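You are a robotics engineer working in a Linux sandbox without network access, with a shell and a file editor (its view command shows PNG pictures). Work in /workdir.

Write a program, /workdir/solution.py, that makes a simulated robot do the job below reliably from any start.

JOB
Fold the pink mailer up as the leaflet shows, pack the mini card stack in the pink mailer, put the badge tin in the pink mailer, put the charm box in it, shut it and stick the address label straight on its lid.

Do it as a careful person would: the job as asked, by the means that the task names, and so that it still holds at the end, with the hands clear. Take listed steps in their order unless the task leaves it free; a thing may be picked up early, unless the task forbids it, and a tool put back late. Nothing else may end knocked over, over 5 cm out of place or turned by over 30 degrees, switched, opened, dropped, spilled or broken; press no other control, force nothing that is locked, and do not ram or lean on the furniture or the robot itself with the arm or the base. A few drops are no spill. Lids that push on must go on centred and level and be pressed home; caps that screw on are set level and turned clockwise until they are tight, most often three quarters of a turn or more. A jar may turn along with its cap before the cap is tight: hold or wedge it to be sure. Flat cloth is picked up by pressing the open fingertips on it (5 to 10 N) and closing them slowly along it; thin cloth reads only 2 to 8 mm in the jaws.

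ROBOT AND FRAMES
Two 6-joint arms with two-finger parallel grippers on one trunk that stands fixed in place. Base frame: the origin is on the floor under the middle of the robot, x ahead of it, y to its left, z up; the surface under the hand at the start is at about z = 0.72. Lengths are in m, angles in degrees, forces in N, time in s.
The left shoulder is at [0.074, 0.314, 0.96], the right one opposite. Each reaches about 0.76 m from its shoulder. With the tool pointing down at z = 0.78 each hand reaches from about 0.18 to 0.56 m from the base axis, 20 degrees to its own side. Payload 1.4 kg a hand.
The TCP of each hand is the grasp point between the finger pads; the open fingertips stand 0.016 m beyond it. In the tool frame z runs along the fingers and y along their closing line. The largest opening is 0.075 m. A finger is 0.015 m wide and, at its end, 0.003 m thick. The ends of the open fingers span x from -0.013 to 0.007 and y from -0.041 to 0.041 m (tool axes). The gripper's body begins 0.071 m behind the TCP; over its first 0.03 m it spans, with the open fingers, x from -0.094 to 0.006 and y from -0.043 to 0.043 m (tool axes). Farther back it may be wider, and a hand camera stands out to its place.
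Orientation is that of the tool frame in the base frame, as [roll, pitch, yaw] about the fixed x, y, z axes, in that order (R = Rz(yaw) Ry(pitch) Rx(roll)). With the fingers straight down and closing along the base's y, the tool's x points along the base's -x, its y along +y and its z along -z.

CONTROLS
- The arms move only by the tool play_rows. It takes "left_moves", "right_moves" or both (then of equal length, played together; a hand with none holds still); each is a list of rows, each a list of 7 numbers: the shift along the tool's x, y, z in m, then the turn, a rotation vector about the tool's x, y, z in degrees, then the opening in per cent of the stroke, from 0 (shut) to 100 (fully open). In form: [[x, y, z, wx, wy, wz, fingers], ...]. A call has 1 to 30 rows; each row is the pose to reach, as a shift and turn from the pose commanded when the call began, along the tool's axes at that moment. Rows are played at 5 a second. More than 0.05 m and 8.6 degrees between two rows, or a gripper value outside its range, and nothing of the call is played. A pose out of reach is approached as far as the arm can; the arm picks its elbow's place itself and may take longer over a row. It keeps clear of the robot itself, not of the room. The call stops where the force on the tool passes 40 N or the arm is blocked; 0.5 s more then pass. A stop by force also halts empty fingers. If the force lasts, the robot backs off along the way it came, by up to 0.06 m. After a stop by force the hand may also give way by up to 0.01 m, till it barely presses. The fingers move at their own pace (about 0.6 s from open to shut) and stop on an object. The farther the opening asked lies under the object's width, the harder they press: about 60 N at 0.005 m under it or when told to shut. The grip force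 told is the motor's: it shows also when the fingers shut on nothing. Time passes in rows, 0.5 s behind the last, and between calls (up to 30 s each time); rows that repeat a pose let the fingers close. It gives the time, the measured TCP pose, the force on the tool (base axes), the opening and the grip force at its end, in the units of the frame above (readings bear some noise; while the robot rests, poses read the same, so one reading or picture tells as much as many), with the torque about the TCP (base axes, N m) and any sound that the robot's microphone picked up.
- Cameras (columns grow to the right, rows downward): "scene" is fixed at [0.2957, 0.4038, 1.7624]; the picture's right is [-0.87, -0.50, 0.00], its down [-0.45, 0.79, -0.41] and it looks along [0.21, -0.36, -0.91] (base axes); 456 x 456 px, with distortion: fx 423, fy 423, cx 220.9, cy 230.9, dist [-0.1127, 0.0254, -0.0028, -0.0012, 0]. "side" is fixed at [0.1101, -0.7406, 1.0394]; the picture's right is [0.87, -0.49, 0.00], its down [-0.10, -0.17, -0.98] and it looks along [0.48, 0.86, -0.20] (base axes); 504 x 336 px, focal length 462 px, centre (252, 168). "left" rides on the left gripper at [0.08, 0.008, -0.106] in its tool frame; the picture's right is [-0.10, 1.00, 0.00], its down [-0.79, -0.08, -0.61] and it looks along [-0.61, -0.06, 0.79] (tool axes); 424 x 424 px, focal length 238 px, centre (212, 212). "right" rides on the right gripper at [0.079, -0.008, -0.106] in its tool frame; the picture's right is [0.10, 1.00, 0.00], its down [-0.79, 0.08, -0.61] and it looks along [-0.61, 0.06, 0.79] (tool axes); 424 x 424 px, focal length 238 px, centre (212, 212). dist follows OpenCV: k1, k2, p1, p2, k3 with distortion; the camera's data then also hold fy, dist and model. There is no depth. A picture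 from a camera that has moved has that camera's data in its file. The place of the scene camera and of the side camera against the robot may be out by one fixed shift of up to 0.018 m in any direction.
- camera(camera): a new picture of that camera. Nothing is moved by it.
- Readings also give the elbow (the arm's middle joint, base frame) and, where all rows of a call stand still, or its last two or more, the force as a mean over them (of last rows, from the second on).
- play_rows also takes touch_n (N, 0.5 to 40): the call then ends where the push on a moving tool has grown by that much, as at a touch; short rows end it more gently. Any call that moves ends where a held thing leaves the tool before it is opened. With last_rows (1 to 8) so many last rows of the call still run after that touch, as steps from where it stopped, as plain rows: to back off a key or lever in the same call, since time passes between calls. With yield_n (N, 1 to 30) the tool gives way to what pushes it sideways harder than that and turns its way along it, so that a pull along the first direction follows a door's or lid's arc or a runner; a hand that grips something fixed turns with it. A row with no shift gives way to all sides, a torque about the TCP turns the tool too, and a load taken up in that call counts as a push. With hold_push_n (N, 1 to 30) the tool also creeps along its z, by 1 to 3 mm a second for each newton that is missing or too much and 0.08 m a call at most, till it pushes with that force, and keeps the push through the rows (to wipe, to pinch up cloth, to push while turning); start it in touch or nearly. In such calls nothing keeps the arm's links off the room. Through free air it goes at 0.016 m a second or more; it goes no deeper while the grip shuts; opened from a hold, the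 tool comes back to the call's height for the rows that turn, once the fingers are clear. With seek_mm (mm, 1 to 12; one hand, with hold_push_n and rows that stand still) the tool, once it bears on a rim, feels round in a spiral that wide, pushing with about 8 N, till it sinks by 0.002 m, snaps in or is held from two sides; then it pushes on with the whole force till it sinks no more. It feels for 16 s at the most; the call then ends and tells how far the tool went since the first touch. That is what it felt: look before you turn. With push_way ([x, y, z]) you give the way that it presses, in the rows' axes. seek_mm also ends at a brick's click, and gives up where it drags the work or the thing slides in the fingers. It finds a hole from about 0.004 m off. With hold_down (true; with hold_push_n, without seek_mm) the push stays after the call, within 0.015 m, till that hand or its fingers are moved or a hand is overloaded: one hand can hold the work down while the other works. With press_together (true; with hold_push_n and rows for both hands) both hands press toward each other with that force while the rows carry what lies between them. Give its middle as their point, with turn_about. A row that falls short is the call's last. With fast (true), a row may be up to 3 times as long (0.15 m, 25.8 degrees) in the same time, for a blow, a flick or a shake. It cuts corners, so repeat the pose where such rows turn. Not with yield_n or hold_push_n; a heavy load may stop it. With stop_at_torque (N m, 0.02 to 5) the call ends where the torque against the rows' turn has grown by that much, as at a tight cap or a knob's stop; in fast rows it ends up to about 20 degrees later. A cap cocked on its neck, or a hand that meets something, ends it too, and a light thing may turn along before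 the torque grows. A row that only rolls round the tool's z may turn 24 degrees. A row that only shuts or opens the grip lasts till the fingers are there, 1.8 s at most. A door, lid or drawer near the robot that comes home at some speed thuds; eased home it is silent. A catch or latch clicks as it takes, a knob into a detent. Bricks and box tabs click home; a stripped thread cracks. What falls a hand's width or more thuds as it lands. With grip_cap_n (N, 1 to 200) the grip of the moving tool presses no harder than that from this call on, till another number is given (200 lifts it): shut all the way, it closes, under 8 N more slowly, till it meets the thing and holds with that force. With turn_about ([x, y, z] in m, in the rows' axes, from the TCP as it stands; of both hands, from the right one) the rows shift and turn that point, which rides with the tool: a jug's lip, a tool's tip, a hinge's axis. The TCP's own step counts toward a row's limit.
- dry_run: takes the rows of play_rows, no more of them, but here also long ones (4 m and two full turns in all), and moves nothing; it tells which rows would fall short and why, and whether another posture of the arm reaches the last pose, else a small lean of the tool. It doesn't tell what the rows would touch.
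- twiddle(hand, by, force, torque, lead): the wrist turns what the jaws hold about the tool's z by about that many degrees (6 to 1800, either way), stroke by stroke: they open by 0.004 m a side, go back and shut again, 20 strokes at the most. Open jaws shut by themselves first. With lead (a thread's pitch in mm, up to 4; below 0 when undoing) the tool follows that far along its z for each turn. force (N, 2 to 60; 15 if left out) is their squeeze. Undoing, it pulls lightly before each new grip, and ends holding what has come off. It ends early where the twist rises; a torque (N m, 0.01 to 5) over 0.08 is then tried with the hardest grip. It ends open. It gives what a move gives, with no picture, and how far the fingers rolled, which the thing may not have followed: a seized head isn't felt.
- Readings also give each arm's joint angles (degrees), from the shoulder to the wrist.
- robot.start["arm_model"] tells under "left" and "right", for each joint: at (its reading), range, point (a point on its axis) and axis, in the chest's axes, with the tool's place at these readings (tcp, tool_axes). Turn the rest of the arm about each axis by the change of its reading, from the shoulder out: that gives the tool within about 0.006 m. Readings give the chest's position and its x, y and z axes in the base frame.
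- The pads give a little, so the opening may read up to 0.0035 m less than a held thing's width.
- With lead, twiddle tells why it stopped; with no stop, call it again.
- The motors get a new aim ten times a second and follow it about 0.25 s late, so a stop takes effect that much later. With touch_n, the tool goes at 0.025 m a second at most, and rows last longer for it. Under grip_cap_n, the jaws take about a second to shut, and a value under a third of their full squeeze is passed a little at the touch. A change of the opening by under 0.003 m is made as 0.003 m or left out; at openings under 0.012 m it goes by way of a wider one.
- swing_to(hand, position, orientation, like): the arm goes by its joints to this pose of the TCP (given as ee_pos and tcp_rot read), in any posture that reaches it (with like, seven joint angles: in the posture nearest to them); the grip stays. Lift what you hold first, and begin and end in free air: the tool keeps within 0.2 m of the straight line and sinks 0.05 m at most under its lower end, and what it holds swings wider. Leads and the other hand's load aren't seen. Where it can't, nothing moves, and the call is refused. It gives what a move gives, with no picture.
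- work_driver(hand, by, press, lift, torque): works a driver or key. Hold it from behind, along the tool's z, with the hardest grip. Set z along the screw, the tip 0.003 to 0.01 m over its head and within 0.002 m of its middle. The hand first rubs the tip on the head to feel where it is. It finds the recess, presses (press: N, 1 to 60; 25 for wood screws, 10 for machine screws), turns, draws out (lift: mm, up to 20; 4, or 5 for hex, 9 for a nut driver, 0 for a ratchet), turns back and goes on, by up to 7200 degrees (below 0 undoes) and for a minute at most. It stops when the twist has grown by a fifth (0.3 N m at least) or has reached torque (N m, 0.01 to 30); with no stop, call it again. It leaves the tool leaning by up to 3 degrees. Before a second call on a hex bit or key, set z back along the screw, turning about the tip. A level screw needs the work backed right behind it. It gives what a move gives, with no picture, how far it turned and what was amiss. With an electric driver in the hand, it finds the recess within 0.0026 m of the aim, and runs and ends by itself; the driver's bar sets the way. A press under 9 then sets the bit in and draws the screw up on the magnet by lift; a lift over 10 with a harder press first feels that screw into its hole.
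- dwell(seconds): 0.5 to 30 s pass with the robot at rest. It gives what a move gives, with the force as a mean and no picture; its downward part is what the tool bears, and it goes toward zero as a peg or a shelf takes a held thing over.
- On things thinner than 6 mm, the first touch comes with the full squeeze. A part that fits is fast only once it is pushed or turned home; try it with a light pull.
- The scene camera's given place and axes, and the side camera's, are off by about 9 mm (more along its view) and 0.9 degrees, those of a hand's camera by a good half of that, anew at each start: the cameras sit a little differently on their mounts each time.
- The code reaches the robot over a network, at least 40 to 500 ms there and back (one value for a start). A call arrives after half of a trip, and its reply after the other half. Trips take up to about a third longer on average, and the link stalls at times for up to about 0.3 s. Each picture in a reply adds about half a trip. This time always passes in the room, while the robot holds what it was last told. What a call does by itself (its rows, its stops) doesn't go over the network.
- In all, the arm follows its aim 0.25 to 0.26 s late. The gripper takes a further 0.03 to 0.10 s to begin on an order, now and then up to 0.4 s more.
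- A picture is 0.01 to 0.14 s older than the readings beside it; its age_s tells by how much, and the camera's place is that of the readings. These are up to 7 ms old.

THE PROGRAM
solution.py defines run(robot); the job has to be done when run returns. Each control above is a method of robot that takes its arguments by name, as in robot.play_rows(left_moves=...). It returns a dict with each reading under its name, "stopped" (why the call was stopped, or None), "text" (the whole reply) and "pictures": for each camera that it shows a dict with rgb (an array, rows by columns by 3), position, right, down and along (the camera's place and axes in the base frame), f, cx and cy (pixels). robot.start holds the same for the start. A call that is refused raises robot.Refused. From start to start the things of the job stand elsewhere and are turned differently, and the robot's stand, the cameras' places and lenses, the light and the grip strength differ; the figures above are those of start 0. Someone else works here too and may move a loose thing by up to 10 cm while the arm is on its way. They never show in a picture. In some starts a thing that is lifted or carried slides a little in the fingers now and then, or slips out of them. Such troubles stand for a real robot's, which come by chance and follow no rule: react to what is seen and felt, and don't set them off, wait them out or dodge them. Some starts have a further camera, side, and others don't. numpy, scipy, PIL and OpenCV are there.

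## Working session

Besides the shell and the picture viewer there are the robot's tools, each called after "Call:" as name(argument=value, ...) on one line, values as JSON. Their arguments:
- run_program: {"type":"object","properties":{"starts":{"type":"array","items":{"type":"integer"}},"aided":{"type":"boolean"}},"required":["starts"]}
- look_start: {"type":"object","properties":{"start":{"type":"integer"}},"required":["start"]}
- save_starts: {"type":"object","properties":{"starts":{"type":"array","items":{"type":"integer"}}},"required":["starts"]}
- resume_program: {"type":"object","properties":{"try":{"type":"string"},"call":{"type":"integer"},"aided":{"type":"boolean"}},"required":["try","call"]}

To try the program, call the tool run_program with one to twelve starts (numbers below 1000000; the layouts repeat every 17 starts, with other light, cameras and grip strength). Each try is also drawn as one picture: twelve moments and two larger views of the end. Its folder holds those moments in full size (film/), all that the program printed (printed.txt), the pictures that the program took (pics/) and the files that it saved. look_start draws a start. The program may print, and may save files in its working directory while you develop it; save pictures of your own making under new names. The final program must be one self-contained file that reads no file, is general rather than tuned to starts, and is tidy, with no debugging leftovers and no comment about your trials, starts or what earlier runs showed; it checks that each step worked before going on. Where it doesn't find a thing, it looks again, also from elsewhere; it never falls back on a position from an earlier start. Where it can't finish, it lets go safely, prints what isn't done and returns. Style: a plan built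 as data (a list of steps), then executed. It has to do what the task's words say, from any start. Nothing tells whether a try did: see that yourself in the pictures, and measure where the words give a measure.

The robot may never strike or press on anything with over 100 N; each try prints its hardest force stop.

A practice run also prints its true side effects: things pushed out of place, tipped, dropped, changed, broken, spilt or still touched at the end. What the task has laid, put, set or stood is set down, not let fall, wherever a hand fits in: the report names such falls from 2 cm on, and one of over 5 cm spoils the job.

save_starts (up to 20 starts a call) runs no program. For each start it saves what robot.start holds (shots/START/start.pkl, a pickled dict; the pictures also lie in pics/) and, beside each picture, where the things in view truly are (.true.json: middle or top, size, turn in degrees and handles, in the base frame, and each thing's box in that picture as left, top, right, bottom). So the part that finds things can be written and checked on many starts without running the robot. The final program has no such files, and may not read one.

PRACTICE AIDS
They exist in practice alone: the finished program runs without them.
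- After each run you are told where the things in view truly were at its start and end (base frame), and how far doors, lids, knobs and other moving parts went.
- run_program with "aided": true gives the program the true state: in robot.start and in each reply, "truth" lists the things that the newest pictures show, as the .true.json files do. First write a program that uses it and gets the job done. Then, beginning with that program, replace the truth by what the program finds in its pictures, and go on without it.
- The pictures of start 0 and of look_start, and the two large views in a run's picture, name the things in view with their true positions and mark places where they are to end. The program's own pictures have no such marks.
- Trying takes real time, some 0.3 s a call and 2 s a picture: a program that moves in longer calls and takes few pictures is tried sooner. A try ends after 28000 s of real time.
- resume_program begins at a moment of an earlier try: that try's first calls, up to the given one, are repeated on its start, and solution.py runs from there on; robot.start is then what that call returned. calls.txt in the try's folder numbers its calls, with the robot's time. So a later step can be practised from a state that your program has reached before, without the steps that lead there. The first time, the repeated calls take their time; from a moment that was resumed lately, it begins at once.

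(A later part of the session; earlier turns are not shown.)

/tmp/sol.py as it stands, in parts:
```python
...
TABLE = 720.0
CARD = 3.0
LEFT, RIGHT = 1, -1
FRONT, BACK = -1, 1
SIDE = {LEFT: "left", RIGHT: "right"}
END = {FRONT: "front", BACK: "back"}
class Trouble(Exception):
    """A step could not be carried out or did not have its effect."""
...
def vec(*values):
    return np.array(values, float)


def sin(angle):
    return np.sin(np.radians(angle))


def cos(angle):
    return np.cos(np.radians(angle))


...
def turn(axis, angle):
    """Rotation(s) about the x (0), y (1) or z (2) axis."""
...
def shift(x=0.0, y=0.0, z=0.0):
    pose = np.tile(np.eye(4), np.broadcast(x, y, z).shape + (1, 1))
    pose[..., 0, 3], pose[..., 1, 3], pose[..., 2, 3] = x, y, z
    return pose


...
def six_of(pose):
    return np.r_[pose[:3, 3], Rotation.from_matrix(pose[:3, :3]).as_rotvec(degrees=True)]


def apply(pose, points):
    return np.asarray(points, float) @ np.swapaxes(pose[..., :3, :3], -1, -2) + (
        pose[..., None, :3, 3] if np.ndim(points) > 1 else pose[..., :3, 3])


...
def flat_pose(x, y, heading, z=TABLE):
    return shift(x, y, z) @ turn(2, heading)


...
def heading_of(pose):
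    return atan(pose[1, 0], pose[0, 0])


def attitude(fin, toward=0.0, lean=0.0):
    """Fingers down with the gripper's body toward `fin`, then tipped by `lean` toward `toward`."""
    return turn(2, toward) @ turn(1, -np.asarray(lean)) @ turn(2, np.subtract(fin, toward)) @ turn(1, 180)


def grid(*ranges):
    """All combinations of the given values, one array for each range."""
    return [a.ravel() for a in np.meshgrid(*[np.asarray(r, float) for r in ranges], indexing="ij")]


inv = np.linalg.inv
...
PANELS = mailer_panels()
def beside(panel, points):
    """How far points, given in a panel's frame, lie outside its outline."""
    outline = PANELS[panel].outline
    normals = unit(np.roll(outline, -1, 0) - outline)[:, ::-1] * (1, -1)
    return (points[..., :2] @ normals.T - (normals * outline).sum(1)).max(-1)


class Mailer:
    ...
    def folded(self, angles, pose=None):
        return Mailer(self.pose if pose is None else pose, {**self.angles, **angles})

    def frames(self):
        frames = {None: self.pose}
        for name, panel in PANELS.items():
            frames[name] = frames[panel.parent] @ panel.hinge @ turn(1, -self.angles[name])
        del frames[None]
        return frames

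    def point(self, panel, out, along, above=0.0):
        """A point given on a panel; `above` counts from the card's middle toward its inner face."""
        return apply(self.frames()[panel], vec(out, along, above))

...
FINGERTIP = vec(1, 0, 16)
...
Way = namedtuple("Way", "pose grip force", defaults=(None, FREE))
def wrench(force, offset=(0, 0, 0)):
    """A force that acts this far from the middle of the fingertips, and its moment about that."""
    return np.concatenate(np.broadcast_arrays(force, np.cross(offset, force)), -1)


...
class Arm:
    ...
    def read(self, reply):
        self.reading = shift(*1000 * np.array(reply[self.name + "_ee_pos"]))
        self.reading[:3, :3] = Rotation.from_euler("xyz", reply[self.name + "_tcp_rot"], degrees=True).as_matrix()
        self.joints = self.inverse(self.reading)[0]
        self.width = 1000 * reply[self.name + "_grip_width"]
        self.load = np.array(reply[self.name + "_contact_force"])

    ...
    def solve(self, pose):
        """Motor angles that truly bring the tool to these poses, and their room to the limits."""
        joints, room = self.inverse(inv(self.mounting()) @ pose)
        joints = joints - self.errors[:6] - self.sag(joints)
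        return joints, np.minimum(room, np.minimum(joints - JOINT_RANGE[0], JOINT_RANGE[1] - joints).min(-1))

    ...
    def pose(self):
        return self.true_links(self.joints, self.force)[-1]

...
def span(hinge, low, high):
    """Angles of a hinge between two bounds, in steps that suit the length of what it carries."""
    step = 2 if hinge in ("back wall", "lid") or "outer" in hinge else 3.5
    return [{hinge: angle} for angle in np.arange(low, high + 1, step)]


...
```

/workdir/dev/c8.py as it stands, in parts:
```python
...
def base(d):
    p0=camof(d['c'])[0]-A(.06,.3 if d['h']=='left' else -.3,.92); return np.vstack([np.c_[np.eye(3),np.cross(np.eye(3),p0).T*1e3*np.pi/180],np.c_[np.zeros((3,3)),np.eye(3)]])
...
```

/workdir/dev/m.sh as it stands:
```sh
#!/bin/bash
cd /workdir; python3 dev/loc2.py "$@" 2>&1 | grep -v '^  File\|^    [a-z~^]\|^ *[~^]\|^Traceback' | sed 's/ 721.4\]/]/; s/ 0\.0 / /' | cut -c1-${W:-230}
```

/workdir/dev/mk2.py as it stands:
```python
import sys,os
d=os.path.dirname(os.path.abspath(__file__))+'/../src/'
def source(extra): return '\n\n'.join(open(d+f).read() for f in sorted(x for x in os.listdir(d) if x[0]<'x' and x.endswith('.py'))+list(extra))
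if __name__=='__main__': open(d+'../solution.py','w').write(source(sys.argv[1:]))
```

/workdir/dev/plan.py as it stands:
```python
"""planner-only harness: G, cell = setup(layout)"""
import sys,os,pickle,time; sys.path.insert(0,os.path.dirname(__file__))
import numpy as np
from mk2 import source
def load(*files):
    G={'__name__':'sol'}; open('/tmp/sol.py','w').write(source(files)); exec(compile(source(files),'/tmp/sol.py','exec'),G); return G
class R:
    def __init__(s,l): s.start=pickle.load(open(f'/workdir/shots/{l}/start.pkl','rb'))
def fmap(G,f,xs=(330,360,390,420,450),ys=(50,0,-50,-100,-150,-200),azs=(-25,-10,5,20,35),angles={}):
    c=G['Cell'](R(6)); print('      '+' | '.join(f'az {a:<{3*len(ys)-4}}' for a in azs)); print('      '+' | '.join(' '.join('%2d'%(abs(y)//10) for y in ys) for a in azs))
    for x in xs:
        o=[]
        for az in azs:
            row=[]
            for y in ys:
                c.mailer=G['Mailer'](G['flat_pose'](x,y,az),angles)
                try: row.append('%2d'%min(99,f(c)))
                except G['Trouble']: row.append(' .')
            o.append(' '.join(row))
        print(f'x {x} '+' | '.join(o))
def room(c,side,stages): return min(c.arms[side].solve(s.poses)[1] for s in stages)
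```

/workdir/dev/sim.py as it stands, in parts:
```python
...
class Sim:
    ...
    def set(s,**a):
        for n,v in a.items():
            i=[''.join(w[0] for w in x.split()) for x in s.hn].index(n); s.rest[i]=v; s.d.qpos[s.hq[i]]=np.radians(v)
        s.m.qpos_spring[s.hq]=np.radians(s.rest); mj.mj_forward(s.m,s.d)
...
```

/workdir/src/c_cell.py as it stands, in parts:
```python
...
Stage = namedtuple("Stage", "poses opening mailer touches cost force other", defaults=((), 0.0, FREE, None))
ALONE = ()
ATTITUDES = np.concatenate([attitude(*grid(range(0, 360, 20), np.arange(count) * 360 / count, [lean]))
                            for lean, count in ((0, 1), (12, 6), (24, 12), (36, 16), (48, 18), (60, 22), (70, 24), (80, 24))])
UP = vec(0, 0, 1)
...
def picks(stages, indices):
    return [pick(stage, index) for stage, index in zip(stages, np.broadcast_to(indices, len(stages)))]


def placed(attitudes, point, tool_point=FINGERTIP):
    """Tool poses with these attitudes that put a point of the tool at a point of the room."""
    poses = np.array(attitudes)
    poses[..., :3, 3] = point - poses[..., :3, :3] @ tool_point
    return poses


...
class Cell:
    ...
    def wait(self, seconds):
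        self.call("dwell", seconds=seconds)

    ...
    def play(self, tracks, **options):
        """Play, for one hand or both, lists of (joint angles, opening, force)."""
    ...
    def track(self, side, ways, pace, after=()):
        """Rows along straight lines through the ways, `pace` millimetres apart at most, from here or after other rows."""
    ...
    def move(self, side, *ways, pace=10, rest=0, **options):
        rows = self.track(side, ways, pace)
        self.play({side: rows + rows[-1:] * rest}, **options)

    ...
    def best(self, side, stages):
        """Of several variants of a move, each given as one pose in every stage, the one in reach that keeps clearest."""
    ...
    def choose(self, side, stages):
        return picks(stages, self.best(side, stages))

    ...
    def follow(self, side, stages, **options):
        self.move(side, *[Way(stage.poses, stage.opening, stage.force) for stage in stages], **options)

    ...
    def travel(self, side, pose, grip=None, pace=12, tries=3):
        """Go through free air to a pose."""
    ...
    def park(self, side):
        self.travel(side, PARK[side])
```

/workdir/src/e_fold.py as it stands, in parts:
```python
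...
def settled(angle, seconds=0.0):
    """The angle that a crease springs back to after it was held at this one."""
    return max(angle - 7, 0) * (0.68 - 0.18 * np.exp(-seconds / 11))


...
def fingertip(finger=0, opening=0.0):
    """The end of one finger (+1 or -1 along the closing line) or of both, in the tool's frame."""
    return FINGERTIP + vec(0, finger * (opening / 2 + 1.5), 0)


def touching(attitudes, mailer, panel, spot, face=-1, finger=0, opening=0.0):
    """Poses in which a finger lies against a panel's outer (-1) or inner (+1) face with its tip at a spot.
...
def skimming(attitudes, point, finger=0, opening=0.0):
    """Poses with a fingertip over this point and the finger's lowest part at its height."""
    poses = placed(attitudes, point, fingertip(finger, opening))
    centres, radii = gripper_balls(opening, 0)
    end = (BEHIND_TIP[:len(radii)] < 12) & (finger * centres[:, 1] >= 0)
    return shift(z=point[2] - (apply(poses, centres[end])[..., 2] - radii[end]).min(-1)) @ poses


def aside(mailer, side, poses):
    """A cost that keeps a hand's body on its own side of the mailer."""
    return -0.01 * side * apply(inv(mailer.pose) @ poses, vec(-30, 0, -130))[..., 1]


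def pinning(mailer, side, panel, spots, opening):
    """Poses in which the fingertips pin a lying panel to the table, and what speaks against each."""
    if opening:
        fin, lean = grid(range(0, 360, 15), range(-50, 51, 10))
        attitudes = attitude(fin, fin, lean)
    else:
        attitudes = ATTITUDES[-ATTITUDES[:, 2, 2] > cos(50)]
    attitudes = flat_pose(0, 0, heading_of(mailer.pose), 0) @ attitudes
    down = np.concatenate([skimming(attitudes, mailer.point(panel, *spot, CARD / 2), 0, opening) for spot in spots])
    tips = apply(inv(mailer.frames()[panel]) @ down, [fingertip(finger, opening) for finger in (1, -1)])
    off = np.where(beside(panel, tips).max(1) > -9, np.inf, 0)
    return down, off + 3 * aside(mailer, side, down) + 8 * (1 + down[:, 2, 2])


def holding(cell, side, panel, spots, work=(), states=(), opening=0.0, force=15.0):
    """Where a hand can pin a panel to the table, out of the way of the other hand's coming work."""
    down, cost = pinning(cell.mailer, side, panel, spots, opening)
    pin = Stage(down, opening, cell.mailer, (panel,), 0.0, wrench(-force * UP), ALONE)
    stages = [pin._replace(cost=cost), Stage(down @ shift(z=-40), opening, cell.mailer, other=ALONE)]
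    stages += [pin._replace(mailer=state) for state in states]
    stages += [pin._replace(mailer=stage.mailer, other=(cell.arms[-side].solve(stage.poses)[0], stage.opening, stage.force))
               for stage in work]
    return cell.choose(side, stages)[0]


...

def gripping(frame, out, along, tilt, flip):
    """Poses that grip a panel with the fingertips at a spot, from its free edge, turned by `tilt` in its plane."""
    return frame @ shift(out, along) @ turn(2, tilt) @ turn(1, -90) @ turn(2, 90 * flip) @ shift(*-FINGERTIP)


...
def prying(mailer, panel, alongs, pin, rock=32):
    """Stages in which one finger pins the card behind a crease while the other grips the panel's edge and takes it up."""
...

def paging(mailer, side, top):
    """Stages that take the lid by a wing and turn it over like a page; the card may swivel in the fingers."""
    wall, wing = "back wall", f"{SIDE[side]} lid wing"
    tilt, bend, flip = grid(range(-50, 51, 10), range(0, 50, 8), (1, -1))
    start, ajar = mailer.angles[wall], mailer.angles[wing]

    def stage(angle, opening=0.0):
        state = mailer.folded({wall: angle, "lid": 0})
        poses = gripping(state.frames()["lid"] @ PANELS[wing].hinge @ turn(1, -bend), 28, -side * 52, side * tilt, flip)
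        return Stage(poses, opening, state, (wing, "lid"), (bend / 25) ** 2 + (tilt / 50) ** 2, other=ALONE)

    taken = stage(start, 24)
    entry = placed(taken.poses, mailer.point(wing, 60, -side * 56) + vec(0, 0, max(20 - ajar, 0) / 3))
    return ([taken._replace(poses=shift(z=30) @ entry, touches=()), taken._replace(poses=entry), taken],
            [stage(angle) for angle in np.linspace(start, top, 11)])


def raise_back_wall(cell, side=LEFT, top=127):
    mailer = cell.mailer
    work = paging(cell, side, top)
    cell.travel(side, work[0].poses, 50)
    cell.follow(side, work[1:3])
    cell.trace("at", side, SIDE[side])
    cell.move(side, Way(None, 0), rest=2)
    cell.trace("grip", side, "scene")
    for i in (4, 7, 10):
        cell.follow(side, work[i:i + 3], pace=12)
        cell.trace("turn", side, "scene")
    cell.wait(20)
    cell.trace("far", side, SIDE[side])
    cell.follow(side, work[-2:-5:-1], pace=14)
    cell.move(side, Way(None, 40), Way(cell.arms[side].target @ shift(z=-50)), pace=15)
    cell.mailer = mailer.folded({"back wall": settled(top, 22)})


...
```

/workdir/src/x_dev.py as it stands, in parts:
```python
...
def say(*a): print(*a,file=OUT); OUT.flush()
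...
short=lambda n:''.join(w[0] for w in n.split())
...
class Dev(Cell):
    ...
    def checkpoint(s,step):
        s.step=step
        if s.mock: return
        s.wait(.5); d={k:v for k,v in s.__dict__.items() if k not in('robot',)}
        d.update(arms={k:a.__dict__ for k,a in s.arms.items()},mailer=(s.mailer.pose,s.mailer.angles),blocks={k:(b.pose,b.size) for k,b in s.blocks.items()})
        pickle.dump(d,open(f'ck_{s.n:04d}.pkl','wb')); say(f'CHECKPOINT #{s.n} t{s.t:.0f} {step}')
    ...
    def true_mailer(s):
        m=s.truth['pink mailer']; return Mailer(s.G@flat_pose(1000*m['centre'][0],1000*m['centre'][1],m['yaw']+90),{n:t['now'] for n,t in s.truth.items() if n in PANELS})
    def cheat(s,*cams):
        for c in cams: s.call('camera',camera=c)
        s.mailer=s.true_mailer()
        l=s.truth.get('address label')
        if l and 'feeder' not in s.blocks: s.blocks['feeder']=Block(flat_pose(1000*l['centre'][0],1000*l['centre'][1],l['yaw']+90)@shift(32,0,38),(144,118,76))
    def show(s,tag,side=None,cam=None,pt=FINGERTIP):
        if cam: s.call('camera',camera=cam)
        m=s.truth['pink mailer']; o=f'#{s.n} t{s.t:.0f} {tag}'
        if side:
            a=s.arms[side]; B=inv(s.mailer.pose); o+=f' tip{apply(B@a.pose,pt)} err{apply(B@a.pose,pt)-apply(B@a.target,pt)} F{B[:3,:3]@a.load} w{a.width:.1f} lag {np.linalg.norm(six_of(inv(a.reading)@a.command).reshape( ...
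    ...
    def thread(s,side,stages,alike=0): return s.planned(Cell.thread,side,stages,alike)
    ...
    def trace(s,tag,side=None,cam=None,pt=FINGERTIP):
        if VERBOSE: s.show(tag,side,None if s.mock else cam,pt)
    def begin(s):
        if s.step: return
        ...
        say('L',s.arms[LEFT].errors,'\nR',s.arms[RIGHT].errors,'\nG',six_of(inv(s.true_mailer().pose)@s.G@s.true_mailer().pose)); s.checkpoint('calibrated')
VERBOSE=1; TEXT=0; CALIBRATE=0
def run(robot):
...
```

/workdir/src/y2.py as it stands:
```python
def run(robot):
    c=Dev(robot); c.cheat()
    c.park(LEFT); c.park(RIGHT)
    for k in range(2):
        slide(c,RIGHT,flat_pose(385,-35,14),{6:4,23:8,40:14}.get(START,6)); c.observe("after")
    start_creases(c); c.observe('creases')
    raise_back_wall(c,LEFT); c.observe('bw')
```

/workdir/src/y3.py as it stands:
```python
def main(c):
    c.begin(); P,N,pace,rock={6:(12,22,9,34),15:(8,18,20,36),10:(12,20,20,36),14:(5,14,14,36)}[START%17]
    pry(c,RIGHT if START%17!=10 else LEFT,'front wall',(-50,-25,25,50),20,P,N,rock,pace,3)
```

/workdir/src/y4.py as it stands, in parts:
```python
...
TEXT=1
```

View /workdir/start0/pics/000_scene.png

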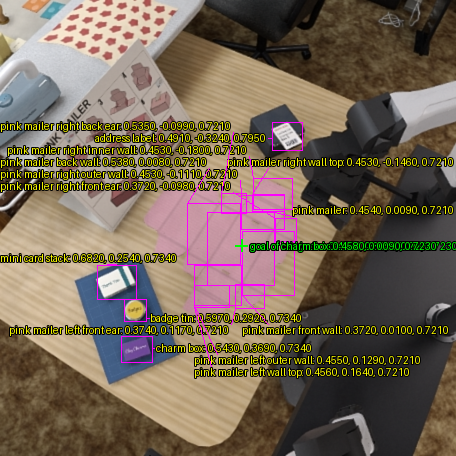

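```bash
cd /workdir && cat dev/loc2.py && cat src/y5.py src/y4.py && python3 - <<'E'
s=open('src/e_fold.py').read()
a=s.index('def holding(');b=s.index('def gripping(')
s=s[:a]+'''def holding(cell, side, spots, work, force):
    """Where a hand can pin the base to the table, out of the way of the other hand's coming work."""
    down, cost = pinning(cell.mailer, side, "base", spots, 0)
    pin = Stage(down, 0, cell.mailer, ("base",), 0.0, wrench(-force * UP), ALONE)
    stages = [pin._replace(cost=cost), Stage(down @ shift(z=-60), 0, cell.mailer, other=ALONE)]
    stages += [pin._replace(mailer=stage.mailer, other=(cell.arms[-side].solve(stage.poses)[0], stage.opening, stage.force))
               for stage in work]
    return cell.choose(side, stages)[0]


def following(cell, stages, planned):
    """Stages moved along with the mailer, which stood at `planned` when they were made."""
    motion = cell.mailer.pose @ inv(planned.pose)
    if np.linalg.norm(apply(motion, planned.pose[:3, 3]) - planned.pose[:3, 3]) > 20 or abs(heading_of(motion)) > 8:
        raise Trouble("the mailer has moved")
    return [stage._replace(poses=motion @ stage.poses, mailer=stage.mailer.folded({}, motion @ stage.mailer.pose)) for stage in stages]


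def hold(cell, side, stage):
    """Come down on the mailer along the fingers and stay pressed on it."""
    cell.travel(side, stage.poses @ shift(z=-60), stage.opening)
    look(cell, side)
    down = following(cell, [stage], stage.mailer)[0].poses
    rows = cell.track(side, [Way(shift(z=8) @ down)], 12)
    rows += cell.track(side, [Way(down), Way(None, None, stage.force)], 4, rows)
    cell.play({side: rows})


def lift_off(cell, side, distance=60):
    """Take the push away and back off along the fingers."""
    cell.move(side, Way(None), Way(cell.arms[side].target @ shift(z=-distance)), pace=15)


def prepare(cell, side, stages, alike, spots, held=None, force=15.0):
    """Plan one hand's work, let the other pin the base for its first `held` stages, and bring the first to its start."""
    planned = cell.mailer
    work = picks(stages, cell.thread(side, stages, alike))
    pin = holding(cell, -side, spots, work[:held], force)
    cell.park(side)
    hold(cell, -side, pin)
    cell.travel(side, following(cell, work, planned)[0].poses, work[0].opening)
    look(cell, side)
    return following(cell, work, planned)


def eased(cell, side, work, hinge, seconds):
    """Keep a panel at the end of its way for a while, then go back until it has sprung back as far as it will."""
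    cell.wait(seconds)
    cell.trace("far", side, "scene")
    rest = settled(work[-1].mailer.angles[hinge], seconds + 3)
    return [stage for stage in work[-2::-1] if stage.mailer.angles[hinge] > rest - 14], rest


'''+s[b:]
a=s.index('def raise_back_wall(')
s=s[:a]+'''def raise_back_wall(cell, side, top=135, seconds=25):
    wall = "back wall"
    approach, turning = paging(cell.mailer, side, top)
    work = prepare(cell, side, approach + turning, len(approach), [(x, -side * y) for x in (-25, -10) for y in (55, 75)])
    cell.follow(side, work[:3], pace=7)
    cell.trace("at", side, SIDE[side])
    cell.move(side, Way(None, 0), rest=1, grip_cap_n=200)
    cell.trace("grip", side, "scene")
    cell.follow(side, work[3:9], pace=14)
    cell.trace("turn", side, "scene")
    cell.follow(side, work[9:], pace=14)
    cell.trace("turn", side, "scene")
    back, rest = eased(cell, side, work, wall, seconds)
    cell.follow(side, back[:-1], pace=14)
    cell.trace("back", side, "scene")
    cell.move(side, Way(None, 50), Way(cell.arms[side].target @ shift(z=-60)), pace=15)
    cell.mailer = cell.mailer.folded({wall: rest})
    lift_off(cell, -side)
    look(cell, -side, [span(wall, 50, 110), span("lid", -10, 40)])


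def pushing(mailer, side, hinge, angles, spots, most=16):
    """Stages in which the shut fingers push on the outer face of a panel at these angles and spots."""
    attitudes, stages = flat_pose(0, 0, heading_of(mailer.pose), 0) @ ATTITUDES, []
    for angle, spot in zip(angles, spots):
        state = mailer.folded({hinge: angle})
        poses, off = touching(attitudes, state, hinge, spot)
        stages.append(Stage(poses, 0, state, (), off ** 2 / 12 + aside(mailer, side, poses) + np.where(off > most, np.inf, 0), other=ALONE))
    return stages


def scooping(mailer, panel, along, heights=(35, 1, 1)):
    """Stages in which the shut fingers slide in under the raised edge of a panel."""
    tilt, flat = mailer.angles[panel], mailer.folded({panel: 0}).frames()[panel]
    attitudes = flat_pose(0, 0, heading_of(mailer.pose), 0) @ ATTITUDES
    ramps = attitudes[attitudes[:, :3, 2] @ flat[:3, 0] < -sin(30)]
    edge = PANELS[panel].outline[:, 0].max() * cos(tilt)
    return [Stage(skimming(ramps, apply(flat, vec(edge + out, along, up))), 0, mailer.folded({panel: tilt + more}), other=ALONE)
            for out, up, more in zip((18, 14, -6), heights, (0, 0, 10))]


def raise_front_wall(cell, side, top=162, seconds=2):
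    """Get the fingertips under the front wall's edge and carry it over the base."""
    mailer, wall = cell.mailer, "front wall"
    angles = np.linspace(mailer.angles[wall] + 14, top, 9)
    stages = scooping(mailer, wall, -side * 50) + pushing(mailer, side, wall, angles, [(out, -side * 50) for out in (53, 50, 47) + (45,) * 6])
    held = 3 + np.count_nonzero(angles < 118)
    work = prepare(cell, side, stages, 0, [(x, -side * y) for x in (0, 15, 30) for y in (45, 72)], held)
    cell.follow(side, work[:3], pace=7)
    cell.trace("in", side, SIDE[side])
    cell.follow(side, work[3:held], pace=9)
    cell.trace("held", side, "scene")
    cell.mailer = work[held - 1].mailer
    lift_off(cell, -side)
    cell.follow(side, work[held:], pace=9)
    back, rest = eased(cell, side, work, wall, seconds)
    cell.follow(side, back, pace=12)
    cell.mailer = cell.mailer.folded({wall: rest})
    lift_off(cell, side)
    look(cell, -side, [span(wall, 50, 110)])


def fold_ear(cell, side, end, top=160, seconds=2):
    mailer, ear = cell.mailer, f"{SIDE[side]} {END[end]} ear"
    along, now = -side * end * 15, mailer.angles[ear]
    attitudes = flat_pose(0, 0, heading_of(mailer.pose), 0) @ ATTITUDES
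    stages = [Stage(placed(attitudes, mailer.point(ear, out, along + up * np.sign(along), -depth)), 0, mailer, other=ALONE)
              for out, up, depth in ((44, 14, 28), (36, 0, 16))]
    stages += pushing(mailer, side, ear, np.linspace(now + 10, top, 8), [(34, along)] * 8, 12)
    work = prepare(cell, side, stages, 0, [(x, -side * y) for x in (-15, 0, 15) for y in (25, 50)])
    cell.follow(side, work[:2], pace=9)
    cell.trace("in", side, SIDE[side])
    cell.follow(side, work[2:], pace=9)
    back, rest = eased(cell, side, work, ear, seconds)
    cell.follow(side, back, pace=12)
    cell.mailer = cell.mailer.folded({ear: rest})
    lift_off(cell, side)
    lift_off(cell, -side)
    look(cell, -side, [span(ear, 40, 120)])
'''
open('src/e_fold.py','w').write(s)
s=open('src/x_dev.py').read()
s=s.replace("VERBOSE=1; TEXT=0","""real_look=look
def look(c,side=None,choices=(),moved=14.0):
    if c.mock and not CALIBRATE: c.cheat(); return {}
    try: d=real_look(c,side,choices,moved)
    except Trouble:
        if not RESCUE: raise
        say('   LOOK FAILED'); d={}
    if RESCUE:
        t=c.true_mailer(); e=six_of(inv(t.pose)@c.mailer.pose); bad={n:a for n,a in t.angles.items() if n in c.fresh and abs(a-c.mailer.angles[n])>8}
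        if bad: say('   RESCUE',{short(n):(round(c.mailer.angles[n]),a) for n,a in bad.items()}); c.mailer=c.mailer.folded(bad)
        if np.abs(e).max()>7: say('   RESCUE',e); c.mailer=c.mailer.folded({},t.pose)
    return d
def steps(c,*todo):
    names=[' '.join([t[0].__name__]+[str(a) for a in t[1:3]]) for t in todo]
    for n,t in list(zip(names,todo))[names.index(c.step)+1 if c.step in names else 0:]:
        say('>>',n); t[0](c,*t[1:]); c.show('done'); c.checkpoint(n)
RESCUE=1; VERBOSE=1; TEXT=0""")
open('src/x_dev.py','w').write(s)
E
cat > src/y1.py <<'E'
def main(c):
    c.begin()
    if c.mock and not c.step: c.robot.set(**SET); c.cheat()
    todo=[(pry,RIGHT,'front wall',(-50,-25,25,50),17,10,20,35,20),(pry,LEFT,'left lid wing',(-58,),17,6,13,34,20),(raise_back_wall,LEFT),(raise_front_wall,RIGHT),(fold_ear,RIGHT,FRONT),(fold_ear,RIGHT,BACK),(fold_ear,LEFT,FRONT),(fold_ear,LEFT,BACK)]
    steps(c,*todo[FROM:TO])
FROM=0;TO=99;SET={}
E
dev/m.sh 6 x_dev.py y1.py film=3 "G={'FROM':2,'TO':4,'SET':dict(fw=20,llw=20),'VERBOSE':2}" "pose=(.36,-.02,-5)"
```

```text
"""python3 dev/loc2.py START file... [k=v]: run src on the mock; film -> v/a.png"""
import sys,os; sys.path.insert(0,os.path.dirname(__file__))
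from sim import *
from mk2 import source
def program(start,*files):
    os.makedirs('/tmp/l_start%s'%start,exist_ok=True); os.chdir('/tmp/l_start%s'%start)
    G={'__name__':'sol'}; open('sol.py','w').write(source(files)); exec(compile(source(files),'/tmp/l_start%s/sol.py'%start,'exec'),G); G['say']=print; return G
def report(s): print('near',s.near,'hits',sorted(set((a[0]+a.split('_',1)[1],b) for a,b in s.hits if not(a.split('_')[1][0]=='f' and a[-1]=='0' and b.replace('_',' ') in list(PAN)+['table']))))
if __name__=='__main__':
    kw={a.split('=')[0]:eval(a.split('=')[1]) for a in sys.argv if '=' in a}; film=kw.pop('film',1); eye=kw.pop('eye',None); win=kw.pop('win',None); over=kw.pop('G',{}); log=kw.pop('log',None)
    s=Sim(int(sys.argv[1])%17,**kw); G=program(sys.argv[1],*[a for a in sys.argv[2:] if '=' not in a]); G.update(over); s.filming=film; s.log=log
    if eye: s.eye=eye
    try: G['run'](s)
    finally:
        report(s)
        if s.film: s.sheet(HERE+'/../v/a.png',s.film[int(win[0]/film):int(win[1]/film)] if win else None)
def main(c):
    import re
    c.cheat(); rng=np.random.default_rng(START); data=[]; S=RIGHT if START%2 else LEFT
    A,B=c.arms[S],c.arms[-S]
    def gaps(q):
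        ce,r=A.balls(q,0); t,tr=B.balls(B.aim,B.grip)
        return (np.linalg.norm(ce[...,:,None,:]-t,axis=-1)-r[:,None]-tr).min((-1,-2)),(BEAM.distance(ce)-r)[...,:-6].min(-1),(ce[...,2]-r).min(-1)
    def rand(arm,n,lo,hi,z):
        P=np.array(ATTITUDES[rng.integers(len(ATTITUDES)*2//3,size=n)]); P[:,:3,3]=np.c_[rng.uniform(lo[0],hi[0],n),rng.uniform(lo[1],hi[1],n),rng.uniform(*z,n)]
        q,room=arm.solve(P); return P[room>8],q[room>8]
    c.park(LEFT); c.park(RIGHT); c.move(LEFT,Way(None,0)); c.move(RIGHT,Way(None,0))
    for k in range(7):
        for _ in range(50):
            P,q=rand(B,30,(280,-90),(450,90),(790,830))
            if not len(P): continue
            if min(c.margins(-S,q[0],Stage(None,0,None)).values())<15: continue
            try: c.travel(-S,P[0]); break
            except Trouble as e: say(e)
        n=0; t0=time.time()
        while n<36 and time.time()-t0<200:
            P,q=rand(A,300,(200,-200),(520,200),(740,950)); g,b,z=gaps(q); ok=(g>55)&(b>45)&(z>735)
            if not ok.any(): continue
            qa=q[ok][np.minimum(g[ok],b[ok]*1.5+20).argsort()[rng.integers(min(6,ok.sum()))]]
            Q=qa+rng.normal(size=(80,6))*vec(14,10,10,14,14,14); g,b,z=gaps(Q); room=np.minimum(Q-JOINT_RANGE[0]-(3,3,12,3,14,3),JOINT_RANGE[1]-Q-(3,3,3,3,14,3)).min(1)
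            ok=((g<-10) if n%4 else (b<-5))&(room>0)&(A.inverse(A.links(Q)[-1])[1]>5)
            if not ok.any(): continue
            qb=Q[ok][np.abs(Q[ok]-qa).max(1).argmin()]
            way=np.linspace(A.aim,qa,9)[1:]; g,b,z=gaps(np.linspace(A.aim,qa,30))
            if g.min()<45 or b.min()<35: continue
            path=np.r_[way,np.linspace(qa,qb,23)[1:]]
            rows=[[*(six_of(inv(A.command)@A.links(x)[-1])/(1000,1000,1000,1,1,1)).tolist(),0.] for x in path]
            try: r=c.robot.dry_run(**{A.name+'_moves':rows})
            except c.robot.Refused as e: say(e); n+=1; continue
            txt=r.get(A.name+' hand would fall short'); n+=1
            data.append(dict(S=S,other=B.joints.copy(),aim=B.aim.copy(),path=path,text=txt))
        pickle.dump(data,open('dry.pkl','wb')); say(k,n,time.time()-t0)
        c.park(-S)
    for d in data[:8]: say(d['text'])
def run(robot):
    c=Dev(robot); c.cheat(); S=RIGHT; F=(1,2); top={6:24,23:32,40:48,57:48}[START]; sh={6:0,23:.4,40:.2,57:0}[START]
    jobs=[('front wall',(-50,-25,25,50),min(top,40),None,(1,2),(sh,)),('right lid wing',(58,),top,None,F,(sh+.3,)),('right inner wall',(-28,28),top+10,lambda a:chain(RIGHT,0,a),F,(sh+.3,))]
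    c.park(LEFT); c.park(RIGHT)
    work=sum([prising(c,S,*j)[::4] for j in jobs],[])
    hold(c,-S,holding(c,-S,'base',[(x,y) for x in(0,20) for y in(30,45,60)],work,opening=50),22); c.observe('held')
    w=prising(c,S,*jobs[0]); c.travel(S,w[0].poses,0); c.show('',S); c.follow(S,w[1:2]); c.show('',S)
    say([c.arms[k].joints for k in SIDE])
TEXT=1
    {'FROM':2,'TO':4,'SET':dict(fw
SyntaxError: '(' was never closed
```

```bash
cd /workdir && rm src/y2.py src/y3.py src/y4.py src/y5.py && sed -i "s/eval(a.split('=')\[1\])/eval(a.split('=',1)[1])/" dev/loc2.py && time dev/m.sh 6 x_dev.py y1.py film=3 "G={'FROM':2,'TO':4,'SET':dict(fw=20,llw=20),'VERBOSE':2}" "pose=(.36,-.02,-5)"
```

```text
>> raise_back_wall 1
   thread left 0.1s room 9 effort 30 {'table': (-2, 1)} 17/-56/63 4/-64/73 -4/-56/73 -18/-61/73 -32/-63/72 -43/-64/69 -59/-68/76 -78/-73/81 -87/-69/76 -105/-73/77 -122/-76/76
   NO WAY right
     0 reach 2222 free 1851 {}
     1 reach 2011 free 1694 {}
     2 reach 2222 free 1848 {}
     3 reach 2222 free 1851 {}
     4 reach 2222 free 1827 {}
     5 reach 2222 free 1827 {}
     6 reach 2222 free 1805 {}
     7 reach 2222 free 1747 {}
     8 reach 2222 free 1597 {}
     9 reach 2222 free 1402 {}
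     10 reach 2222 free 1142 {}
     11 reach 2222 free 858 {}
     12 reach 2222 free 558 {}
     13 reach 2222 free 244 {}
     14 reach 2222 free 34 {'mailer': 0}
     15 reach 2222 free 0 {'table': -23, 'beam': -21, 'mailer': -21}
sol.Trouble: no clear way for the right hand

near {'d': 0.1, 'who': ('left_cap1', 'beam'), 'call': 1} hits []
real	0m10.462s
user	0m9.369s
sys	0m1.233s
```

```bash
cd /workdir && python3 - <<'E'
s=open('src/e_fold.py').read()
a=s.index('def pinning(');b=s.index('def following(')
s=s[:a]+'''def pinning(mailer, side, spots, opening, force):
    """A stage in which the fingertips pin the card to the table at one of some spots, given in the mailer's frame."""
    if opening:
        fin, lean = grid(range(0, 360, 15), range(-50, 51, 10))
        attitudes = attitude(fin, fin, lean)
    else:
        attitudes = ATTITUDES[-ATTITUDES[:, 2, 2] > cos(50)]
    attitudes = flat_pose(0, 0, heading_of(mailer.pose), 0) @ attitudes
    down = np.concatenate([skimming(attitudes, apply(mailer.pose, vec(*spot, CARD)), 0, opening) for spot in spots])
    lying = {name: frame for name, frame in mailer.frames().items() if frame[2, 2] > cos(4) and frame[2, 3] < TABLE + 12}
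    tips = apply(down, [fingertip(finger, opening) for finger in (1, -1)])
    off = np.min([beside(name, apply(inv(frame), tips)) for name, frame in lying.items()], axis=0).max(1)
    cost = np.where(off > -8, np.inf, 3 * aside(mailer, side, down) + 8 * (1 + down[:, 2, 2]))
    return Stage(down, opening, mailer, tuple(lying), cost, wrench(-force * UP), ALONE)


def holding(cell, side, spots, work, force):
    """Where a hand can pin the mailer to the table, out of the way of the other hand's coming work."""
    pin = pinning(cell.mailer, side, spots, 0, force)
    stages = [pin, Stage(pin.poses @ shift(z=-60), 0, cell.mailer, other=ALONE)]
    stages += [pin._replace(mailer=stage.mailer, cost=0.0, other=(cell.arms[-side].solve(stage.poses)[0], stage.opening, stage.force))
               for stage in work[::-1]]
    return cell.choose(side, stages)[0]


'''+s[b:]
s=s.replace("[(x, -side * y) for x in (-25, -10) for y in (55, 75)])","[(x, -side * y) for x in (-20, 0) for y in (105, 135)])")
open('src/e_fold.py','w').write(s)
E
time dev/m.sh 6 x_dev.py y1.py film=3 "G={'FROM':2,'TO':4,'SET':dict(fw=20,llw=20),'VERBOSE':2}" "pose=(.36,-.02,-5)"
```

```text
>> raise_back_wall 1
   thread left 0.1s room 9 effort 30 {'table': (-2, 1)} 17/-56/63 4/-64/73 -4/-56/73 -18/-61/73 -32/-63/72 -43/-64/69 -59/-68/76 -78/-73/81 -87/-69/76 -105/-73/77 -122/-76/76
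   best right 1.3s room 25 effort -6 {} -80/90/24
#7 t18 at tip[166.8 101.2  16.6] err[-0.   0.1  0.3] F[ 5.8  1.  -4.2] w24.0 lag [4. 1.] | [360.  -20.  721.5] -5.0 fw=20 llw=21
#8 t19 grip tip[166.9 101.   16.4] err[ 0.1 -0.   0. ] F[ 4.3  1.1 -3.7] w2.8 lag [5. 1.] | [360.  -20.  721.5] -5.0 fw=20 llw=32 rwt=0.9
#9 t22 turn tip[ 85.4  97.4 120.3] err[ 3.5 -3.6  6.6] F[ 5.7 -0.9 -2.2] w2.2 lag [8. 1.] | [330.8 -17.3 755.6] 6.0 22.8 fw=6.2 bw=4.5 l=59 low=-1.1 llw=12 rfe=21 rbe=20 row=23 rwt=1.0
#10 t25 turn tip[-22.6 109.7  87.4] err[7.4 4.4 4.3] F[4.7 7.2 8. ] w1.3 lag [14.  2.] | [298.2 -11.9 742.8] 17.9 13.8 fw=10 bw=10 l=130 low=-1.4 llw=-3.8 rfe=12 rbe=12 row=14 rwt=0.9
#11 t50 far tip[-30.7 107.8  84. ] err[-0.7  2.5  1. ] F[0.5 4.6 4.1] w2.9 lag [6. 1.] | [297.2 -16.1 729.4] 18.6 4.8 fw=20 bw=34 l=105 low=-1.3 lwt=-0.5 llw=-12 rfe=7.0 rbe=1.1 row=4.3 rwt=1.3
#12 t52 back tip[ 32.5 108.  109.8] err[-2.3  3.8 -6. ] F[-4.1  2.3  4.1] w2.8 lag [6. 2.] | [314.5 -14.1 744.4] 12.8 10.7 fw=20 bw=24 l=69 low=-1.3 rfe=7.1 rbe=5.6 row=4.8 rwt=6.4 riw=-0.5
#14 t56 done | [314.  -12. ] 12.7 fw=19 bw=11 l=71 lfe=-0.6 lbe=-0.6 llw=7.7 rfe=7.5 rbe=7.2 row=6.3
>> raise_front_wall -1
   NO WAY right
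     0 reach 226 free 0 {'beam': -50}
     1 reach 217 free 0 {'beam': -49}
     2 reach 215 free 0 {'beam': -27, 'mailer': 0}
     3 reach 230 free 0 {'beam': -26, 'mailer': -21}
     4 reach 325 free 6 {'beam': -5, 'mailer': -5}
     5 reach 413 free 35 {'mailer': 0}
     6 reach 530 free 107 {}
     7 reach 664 free 251 {}
     8 reach 765 free 375 {}
     9 reach 809 free 424 {}
     10 reach 823 free 416 {}
     11 reach 820 free 385 {}
sol.Trouble: no clear way for the right hand

near {'d': 0.035, 'who': ('left_cap2', 'beam'), 'call': 12} hits [('lcap7', 'left_inner_wall')]
real	0m10.374s
user	0m10.250s
sys	0m0.276s
```

```bash
cd /workdir && cat > dev/f2.py <<'E'
from plan import *
G=load(); globals().update({k:v for k,v in G.items() if k!='__name__'})
def pg(side,top):
    def f(c):
        a,b=paging(c.mailer,side,top); w=picks(a+b,c.thread(side,a+b,3)); e=c.effort
        holding(c,-side,[(x,-side*y) for x in(-42,-30) for y in(60,79)],w[3::2],20); return c.effort+10
    return f
def push(side,a0):
    def f(c):
        m=c.mailer.folded({'back wall':a0}); an=np.linspace(a0,158,7)
        c.thread(side,pushing(m,side,'back wall',an,[(52,side*68)]*7)); return c.effort+10
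    return f
K=dict(xs=(330,360,390,420),ys=(0,-50,-100),azs=(-20,-5,10),angles={'front wall':20,'left lid wing':20})
for n,f in [('135',pg(LEFT,135)),('125',pg(LEFT,125)),('push50',push(LEFT,50))]:
    print(n); fmap(G,f,**K)
E
time python3 dev/f2.py
```

```text
135
      az -20   | az -5    | az 10   
       0  5 10 |  0  5 10 |  0  5 10
x 330  .  .  . |  .  .  . |  .  . 44
x 360  .  . 99 |  .  .  . |  . 99 44
x 390 24 41 53 | 50 65  . | 28 32 23
x 420 18 18 26 | 26 26 26 | 43 28 22
125
      az -20   | az -5    | az 10   
       0  5 10 |  0  5 10 |  0  5 10
x 330 99 99 99 |  . 71 25 | 16  7  6
x 360  9  9 11 | 28 25 18 |  6  6  6
x 390  8  8  8 |  7  6  6 |  6  6  6
x 420  7  7  8 |  7  6  6 |  6  6  6
push50
      az -20   | az -5    | az 10   
       0  5 10 |  0  5 10 |  0  5 10
x 330  .  .  . | 35 39 57 | 30 30 34
x 360  .  .  . |  .  .  . | 34 33 35
x 390  .  .  . |  .  .  . | 35 36 36
x 420  .  .  . |  .  .  . | 55 56 62
real	0m56.819s
user	0m55.286s
sys	0m3.559s
```

```bash
cd /workdir && sed -i 's/def raise_back_wall(cell, side, top=135, seconds=25)/def raise_back_wall(cell, side, top=126, seconds=28)/; s/\[(x, -side \* y) for x in (-20, 0) for y in (105, 135)\])/[(x, -side * y) for x in (-40, -28) for y in (60, 77)], force=22)/' src/e_fold.py && time dev/m.sh 6 x_dev.py y1.py film=3 "G={'FROM':2,'TO':4,'SET':dict(fw=20,llw=20),'VERBOSE':2}" "pose=(.38,-.02,-5)"
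```

```text
>> raise_back_wall 1
   thread left 0.1s room 15 effort 28 {'table': (-2, 1)} 17/-56/63 4/-61/66 -9/-66/67 -21/-69/65 -33/-71/62 -47/-73/70 -57/-72/65 -73/-75/70 -80/-68/63 -96/-70/66 -111/-71/66
   best right 1.0s room 15 effort -0 {'mailer': (-3, 2)} 140/68/36
#7 t19 at tip[166.8 101.2  16.5] err[-0.   0.1  0.2] F[ 6.3  1.  -4.1] w24.0 lag [5. 1.] | [380.1 -20. ] -5.0 fw=20 llw=21
#8 t20 grip tip[167.  101.2  16.7] err[0.2 0.2 0.4] F[ 4.4  1.2 -3.4] w2.8 lag [5. 0.] | [380.1 -20. ] -5.0 fw=20 llw=32
#9 t23 turn tip[102.2 109.1 107.7] err[ 8.5  6.2 -1.7] F[ 8.2 -0.2 -3.5] w2.8 lag [11.  2.] | [367.7 -14.1 746.8] 3.0 15.8 fw=8.7 bw=9 l=51 low=-1.2 lwt=-0.6 liw=-0.6 llw=11 rfe=14 rbe=13 row=16
#10 t26 turn tip[  9.1 120.3 108. ] err[25.4 15.  13.2] F[3.6 9.4 8.3] w2.8 lag [37.  7.] | [345.2  -6.5 753.3] 17.9 20.7 fw=6.8 bw=7.4 l=126 low=-1.3 llw=-0.7 rfe=19 rbe=18 row=21
#11 t54 far tip[ -6.2 112.9  99.3] err[10.1  7.6  4.5] F[0.4 5.7 2.2] w2.8 lag [19.  4.] | [339.4  -3.  746.1] 21.9 16.2 fw=8.4 bw=8.5 l=126 low=-1.6 llw=-8.8 rfe=15 rbe=14 row=16
#12 t56 back tip[ 55.3 112.  117.9] err[7.9 7.8 0.9] F[-4.6  1.3  1.5] w2.9 lag [11.  3.] | [351.6  -6.6 748.7] 14.9 18.0 fw=7.7 bw=7.7 l=83 low=-1.6 llw=-2.2 rfe=16 rbe=16 row=18
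#14 t60 done | [350.6  -2.2] 14.8 fw=19 bw=3.3 l=79 lfe=-0.5 llw=10 rfe=7.9 rbe=7.6 row=6.3
>> raise_front_wall -1
   NO WAY right
     0 reach 215 free 0 {'beam': -17}
     1 reach 208 free 0 {'beam': -18}
     2 reach 204 free 4 {'beam': -1}
     3 reach 223 free 6 {'mailer': -2}
     4 reach 328 free 37 {}
     5 reach 436 free 101 {}
     6 reach 556 free 251 {}
     7 reach 676 free 412 {}
     8 reach 747 free 521 {}
     9 reach 770 free 547 {}
     10 reach 767 free 516 {}
     11 reach 759 free 452 {}
sol.Trouble: no clear way for the right hand

near {'d': 0.029, 'who': ('right_rail', 'beam'), 'call': 5} hits [('lcap7', 'left_inner_wall'), ('lf-1_1', 'left_lid_wing'), ('lf1_1', 'left_lid_wing')]
real	0m13.496s
user	0m13.371s
sys	0m0.206s
```

```bash
cd /workdir && python3 - <<'E'
s=open('src/e_fold.py').read()
a=s.index('def paging(');b=s.index('def pushing(')
s=s[:a]+'''def paging(mailer, side, end, top):
    """Stages that take a wall by one of its ears and turn it over like a page."""
    wall, ear, up = f"{END[end]} wall", f"{SIDE[side]} {END[end]} ear", -side * end
    tilt, bend, flip, along = grid(range(-10, 51, 5), (26, 32, 38, 44), (1, -1), (26, 34))
    cost = (bend - 26) / 10 + np.abs(tilt) / 20

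    def stage(angle, opening=0.0):
        state = mailer.folded({wall: angle})
        bent = state.folded({ear: 0}).frames()[ear] @ turn(1, -bend * np.clip((112 - angle) / 60, 0, 1))
        return Stage(gripping(bent, 20, up * along, up * tilt, flip), opening, state, (ear, wall), 0.0, wrench(-3 * UP * (opening == 0)))

    taken = stage(mailer.angles[wall], 20)
    entry = taken.poses @ shift(z=-36)
    entry = shift(z=mailer.point(ear, 47, up * 26)[2] - apply(entry, FINGERTIP)[:, 2] - 1) @ entry
    return ([taken._replace(poses=shift(z=35) @ entry, touches=(), cost=cost), taken._replace(poses=entry), taken]
            + [stage(angle) for angle in np.linspace(mailer.angles[wall], top, 11)])


def raise_wall(cell, side, end, top=132, seconds=20):
    wall, planned = f"{END[end]} wall", cell.mailer
    work = cell.choose(side, paging(planned, side, end, top))
    cell.travel(side, work[0].poses, work[0].opening)
    look(cell, side)
    work = following(cell, work, planned)
    cell.follow(side, work[:3], pace=7)
    cell.trace("at", side, SIDE[side])
    cell.move(side, Way(None, 0), rest=1, grip_cap_n=200)
    cell.trace("grip", side, "scene")
    cell.follow(side, work[3:9], pace=9)
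    cell.trace("turn", side, "scene")
    cell.follow(side, work[9:], pace=9)
    cell.trace("turn", side, "scene")
    back, rest = eased(cell, side, work, wall, seconds)
    cell.follow(side, back, pace=9)
    cell.trace("back", side, "scene")
    cell.move(side, Way(None, 40), Way(cell.arms[side].target @ shift(z=-60)), pace=15)
    cell.mailer = cell.mailer.folded({wall: rest, f"{SIDE[side]} {END[end]} ear": 18})
    look(cell, side, [span(wall, 50, 110), span(f"{SIDE[side]} {END[end]} ear", 0, 40)])


'''+s[b:]
s=s.replace("if stage.mailer.angles[hinge] > rest - 14], rest","if stage.mailer.angles[hinge] > rest - 6], rest")
open('src/e_fold.py','w').write(s)
E
cat > dev/f2.py <<'E'
from plan import *
G=load(); globals().update({k:v for k,v in G.items() if k!='__name__'})
def pg(side,end,top):
    def f(c):
        c.best(side,[s._replace(other=ALONE) for s in paging(c.mailer,side,end,top)]); return c.effort
    return f
def pr(side,panel,alongs,pin,rock):
    def f(c):
        c.best(side,[s._replace(other=ALONE) for s in prying(c.mailer.folded({panel:0}),panel,alongs,pin,rock)]); return c.effort
    return f
K=dict(xs=(270,300,330,360,390,420,450),ys=(50,0,-50,-100,-150,-200),azs=(-25,-10,5,20,35),angles={'left front ear':22,'left back ear':22})
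for n,f in [('front',pg(LEFT,FRONT,132)),('back',pg(LEFT,BACK,132)),('pry f',pr(LEFT,'left front ear',(28,),13,34)),('pry b',pr(LEFT,'left back ear',(-28,),13,34))]:
    print(n); fmap(G,f,**K)
E
time python3 dev/f2.py
```

```text
front
      az -25            | az -10            | az 5              | az 20             | az 35            
       5  0  5 10 15 20 |  5  0  5 10 15 20 |  5  0  5 10 15 20 |  5  0  5 10 15 20 |  5  0  5 10 15 20
x 270  .  .  .  .  .  . |  .  .  .  .  .  . |  .  .  .  .  .  . |  .  .  .  .  .  . |  .  .  .  .  .  .
x 300  .  .  .  .  .  . |  .  .  .  .  .  . |  .  .  .  .  .  . |  .  .  .  .  .  . |  .  .  .  .  .  .
x 330  .  .  .  .  .  . |  .  .  .  .  .  . |  .  .  .  .  .  . |  .  .  .  .  .  . |  .  .  .  .  .  .
x 360  .  .  .  .  .  . |  .  .  .  .  .  . |  .  .  .  .  .  . |  .  .  .  .  .  . |  .  .  .  .  .  .
x 390  .  .  .  .  .  . |  .  .  .  .  .  . |  .  .  .  .  .  . |  .  .  .  .  .  . |  .  .  .  .  .  .
x 420  .  .  .  .  .  . |  .  .  .  .  .  . |  .  .  .  .  .  . |  .  .  .  .  .  . |  .  .  .  .  .  .
x 450  .  .  .  .  .  . |  .  .  .  .  .  . |  .  .  .  .  .  . |  .  .  .  .  .  . |  .  .  .  .  .  .
back
      az -25            | az -10            | az 5              | az 20             | az 35            
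       5  0  5 10 15 20 |  5  0  5 10 15 20 |  5  0  5 10 15 20 |  5  0  5 10 15 20 |  5  0  5 10 15 20
x 270  .  .  .  .  .  . |  .  .  .  .  .  . |  .  .  .  .  .  . |  .  .  .  .  .  . |  .  .  .  .  .  .
x 300  .  .  .  .  .  . |  .  .  .  .  .  . |  .  .  .  .  .  . |  .  .  .  .  .  . |  .  .  .  .  .  .
x 330  .  .  .  .  .  . |  .  .  .  .  .  . |  .  .  .  .  .  . |  .  .  .  .  .  . |  .  .  .  .  .  .
x 360  .  .  .  .  .  . |  .  .  .  .  .  . |  .  .  .  .  .  . |  .  .  .  .  .  . |  .  .  .  .  .  .
x 390  .  .  .  .  .  . |  .  .  .  .  .  . |  .  .  .  .  .  . |  .  .  .  .  .  . |  .  .  .  .  .  .
x 420  .  .  .  .  .  . |  .  .  .  .  .  . |  .  .  .  .  .  . |  .  .  .  .  .  . |  .  .  .  .  .  .
x 450  .  .  .  .  .  . |  .  .  .  .  .  . |  .  .  .  .  .  . |  .  .  .  .  .  . |  .  .  .  .  .  .
pry f
      az -25            | az -10            | az 5              | az 20             | az 35            
       5  0  5 10 15 20 |  5  0  5 10 15 20 |  5  0  5 10 15 20 |  5  0  5 10 15 20 |  5  0  5 10 15 20
x 270 20 20  .  .  .  . | 42 55  .  .  .  . |  .  .  .  .  .  . |  .  .  .  .  .  . |  .  .  .  .  .  .
x 300  6  6  7  .  .  . | 11 13 19  .  .  . | 20 20  .  .  .  . |  .  .  .  .  .  . |  .  .  .  .  .  .
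x 330  3  3  3  6  .  . |  3  3  3  .  .  . |  6  6  .  .  .  . | 20 21  .  .  .  . |  .  .  .  .  .  .
x 360  0  0  0  0  3 26 |  0  0  0  4  .  . |  3  3  .  .  .  . |  6  8  .  .  .  . | 14 20  .  .  .  .
x 390  0  0  0  0  3  9 |  0  0  0  3 20  . |  0  0  2 21  .  . |  3  6  .  .  .  . |  3  7  .  .  .  .
x 420  0  0  0  3  6  9 |  0  0  0  3  9 12 |  0  0  3 26 99  . |  0  2  7  .  .  . |  0 34  .  .  .  .
x 450  0  0  0  3  6  9 |  0  0  3  6  9 12 |  0  0  5  9 20  . |  0  3  7  .  .  . |  0  .  .  .  .  .
pry b
      az -25            | az -10            | az 5              | az 20             | az 35            
       5  0  5 10 15 20 |  5  0  5 10 15 20 |  5  0  5 10 15 20 |  5  0  5 10 15 20 |  5  0  5 10 15 20
x 270  0  0  3  6  9 17 |  0  0  3  6 11  . |  0  0  3  6 20  . |  0  0  1  5  .  . |  3  3  3  .  .  .
x 300  0  0  3  6  9 21 |  0  0  3  7 17  . |  0  0  3  9 18  . |  0  0  3  6  .  . |  0  0  0  .  .  .
x 330  0  3  6  9 17  . |  0  3  6  9 17  . |  0  3  6  9  .  . |  0  3  6  9  .  . |  0  0  3  .  .  .
x 360  0  3  6  9 17  . |  0  3  6  9 18  . |  0  3  6 17  .  . |  0  3  9 18  .  . |  0  0  7  .  .  .
x 390  3  6  9  9 17  . |  3  6  9 17  .  . |  3  6  9 17  .  . |  3  6  9 23  .  . |  3  3 21  .  .  .
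x 420  3  6  9 17  .  . |  6  6  9 17  .  . |  6  8 11  .  .  . |  6  9 17  .  .  . |  6  6 29  .  .  .
x 450  6  9  9 17  .  . |  6  9 17 20  .  . |  6  9 17  .  .  . |  6  9  .  .  .  . |  9 10  .  .  .  .
real	0m27.818s
user	0m27.496s
sys	0m0.165s
```

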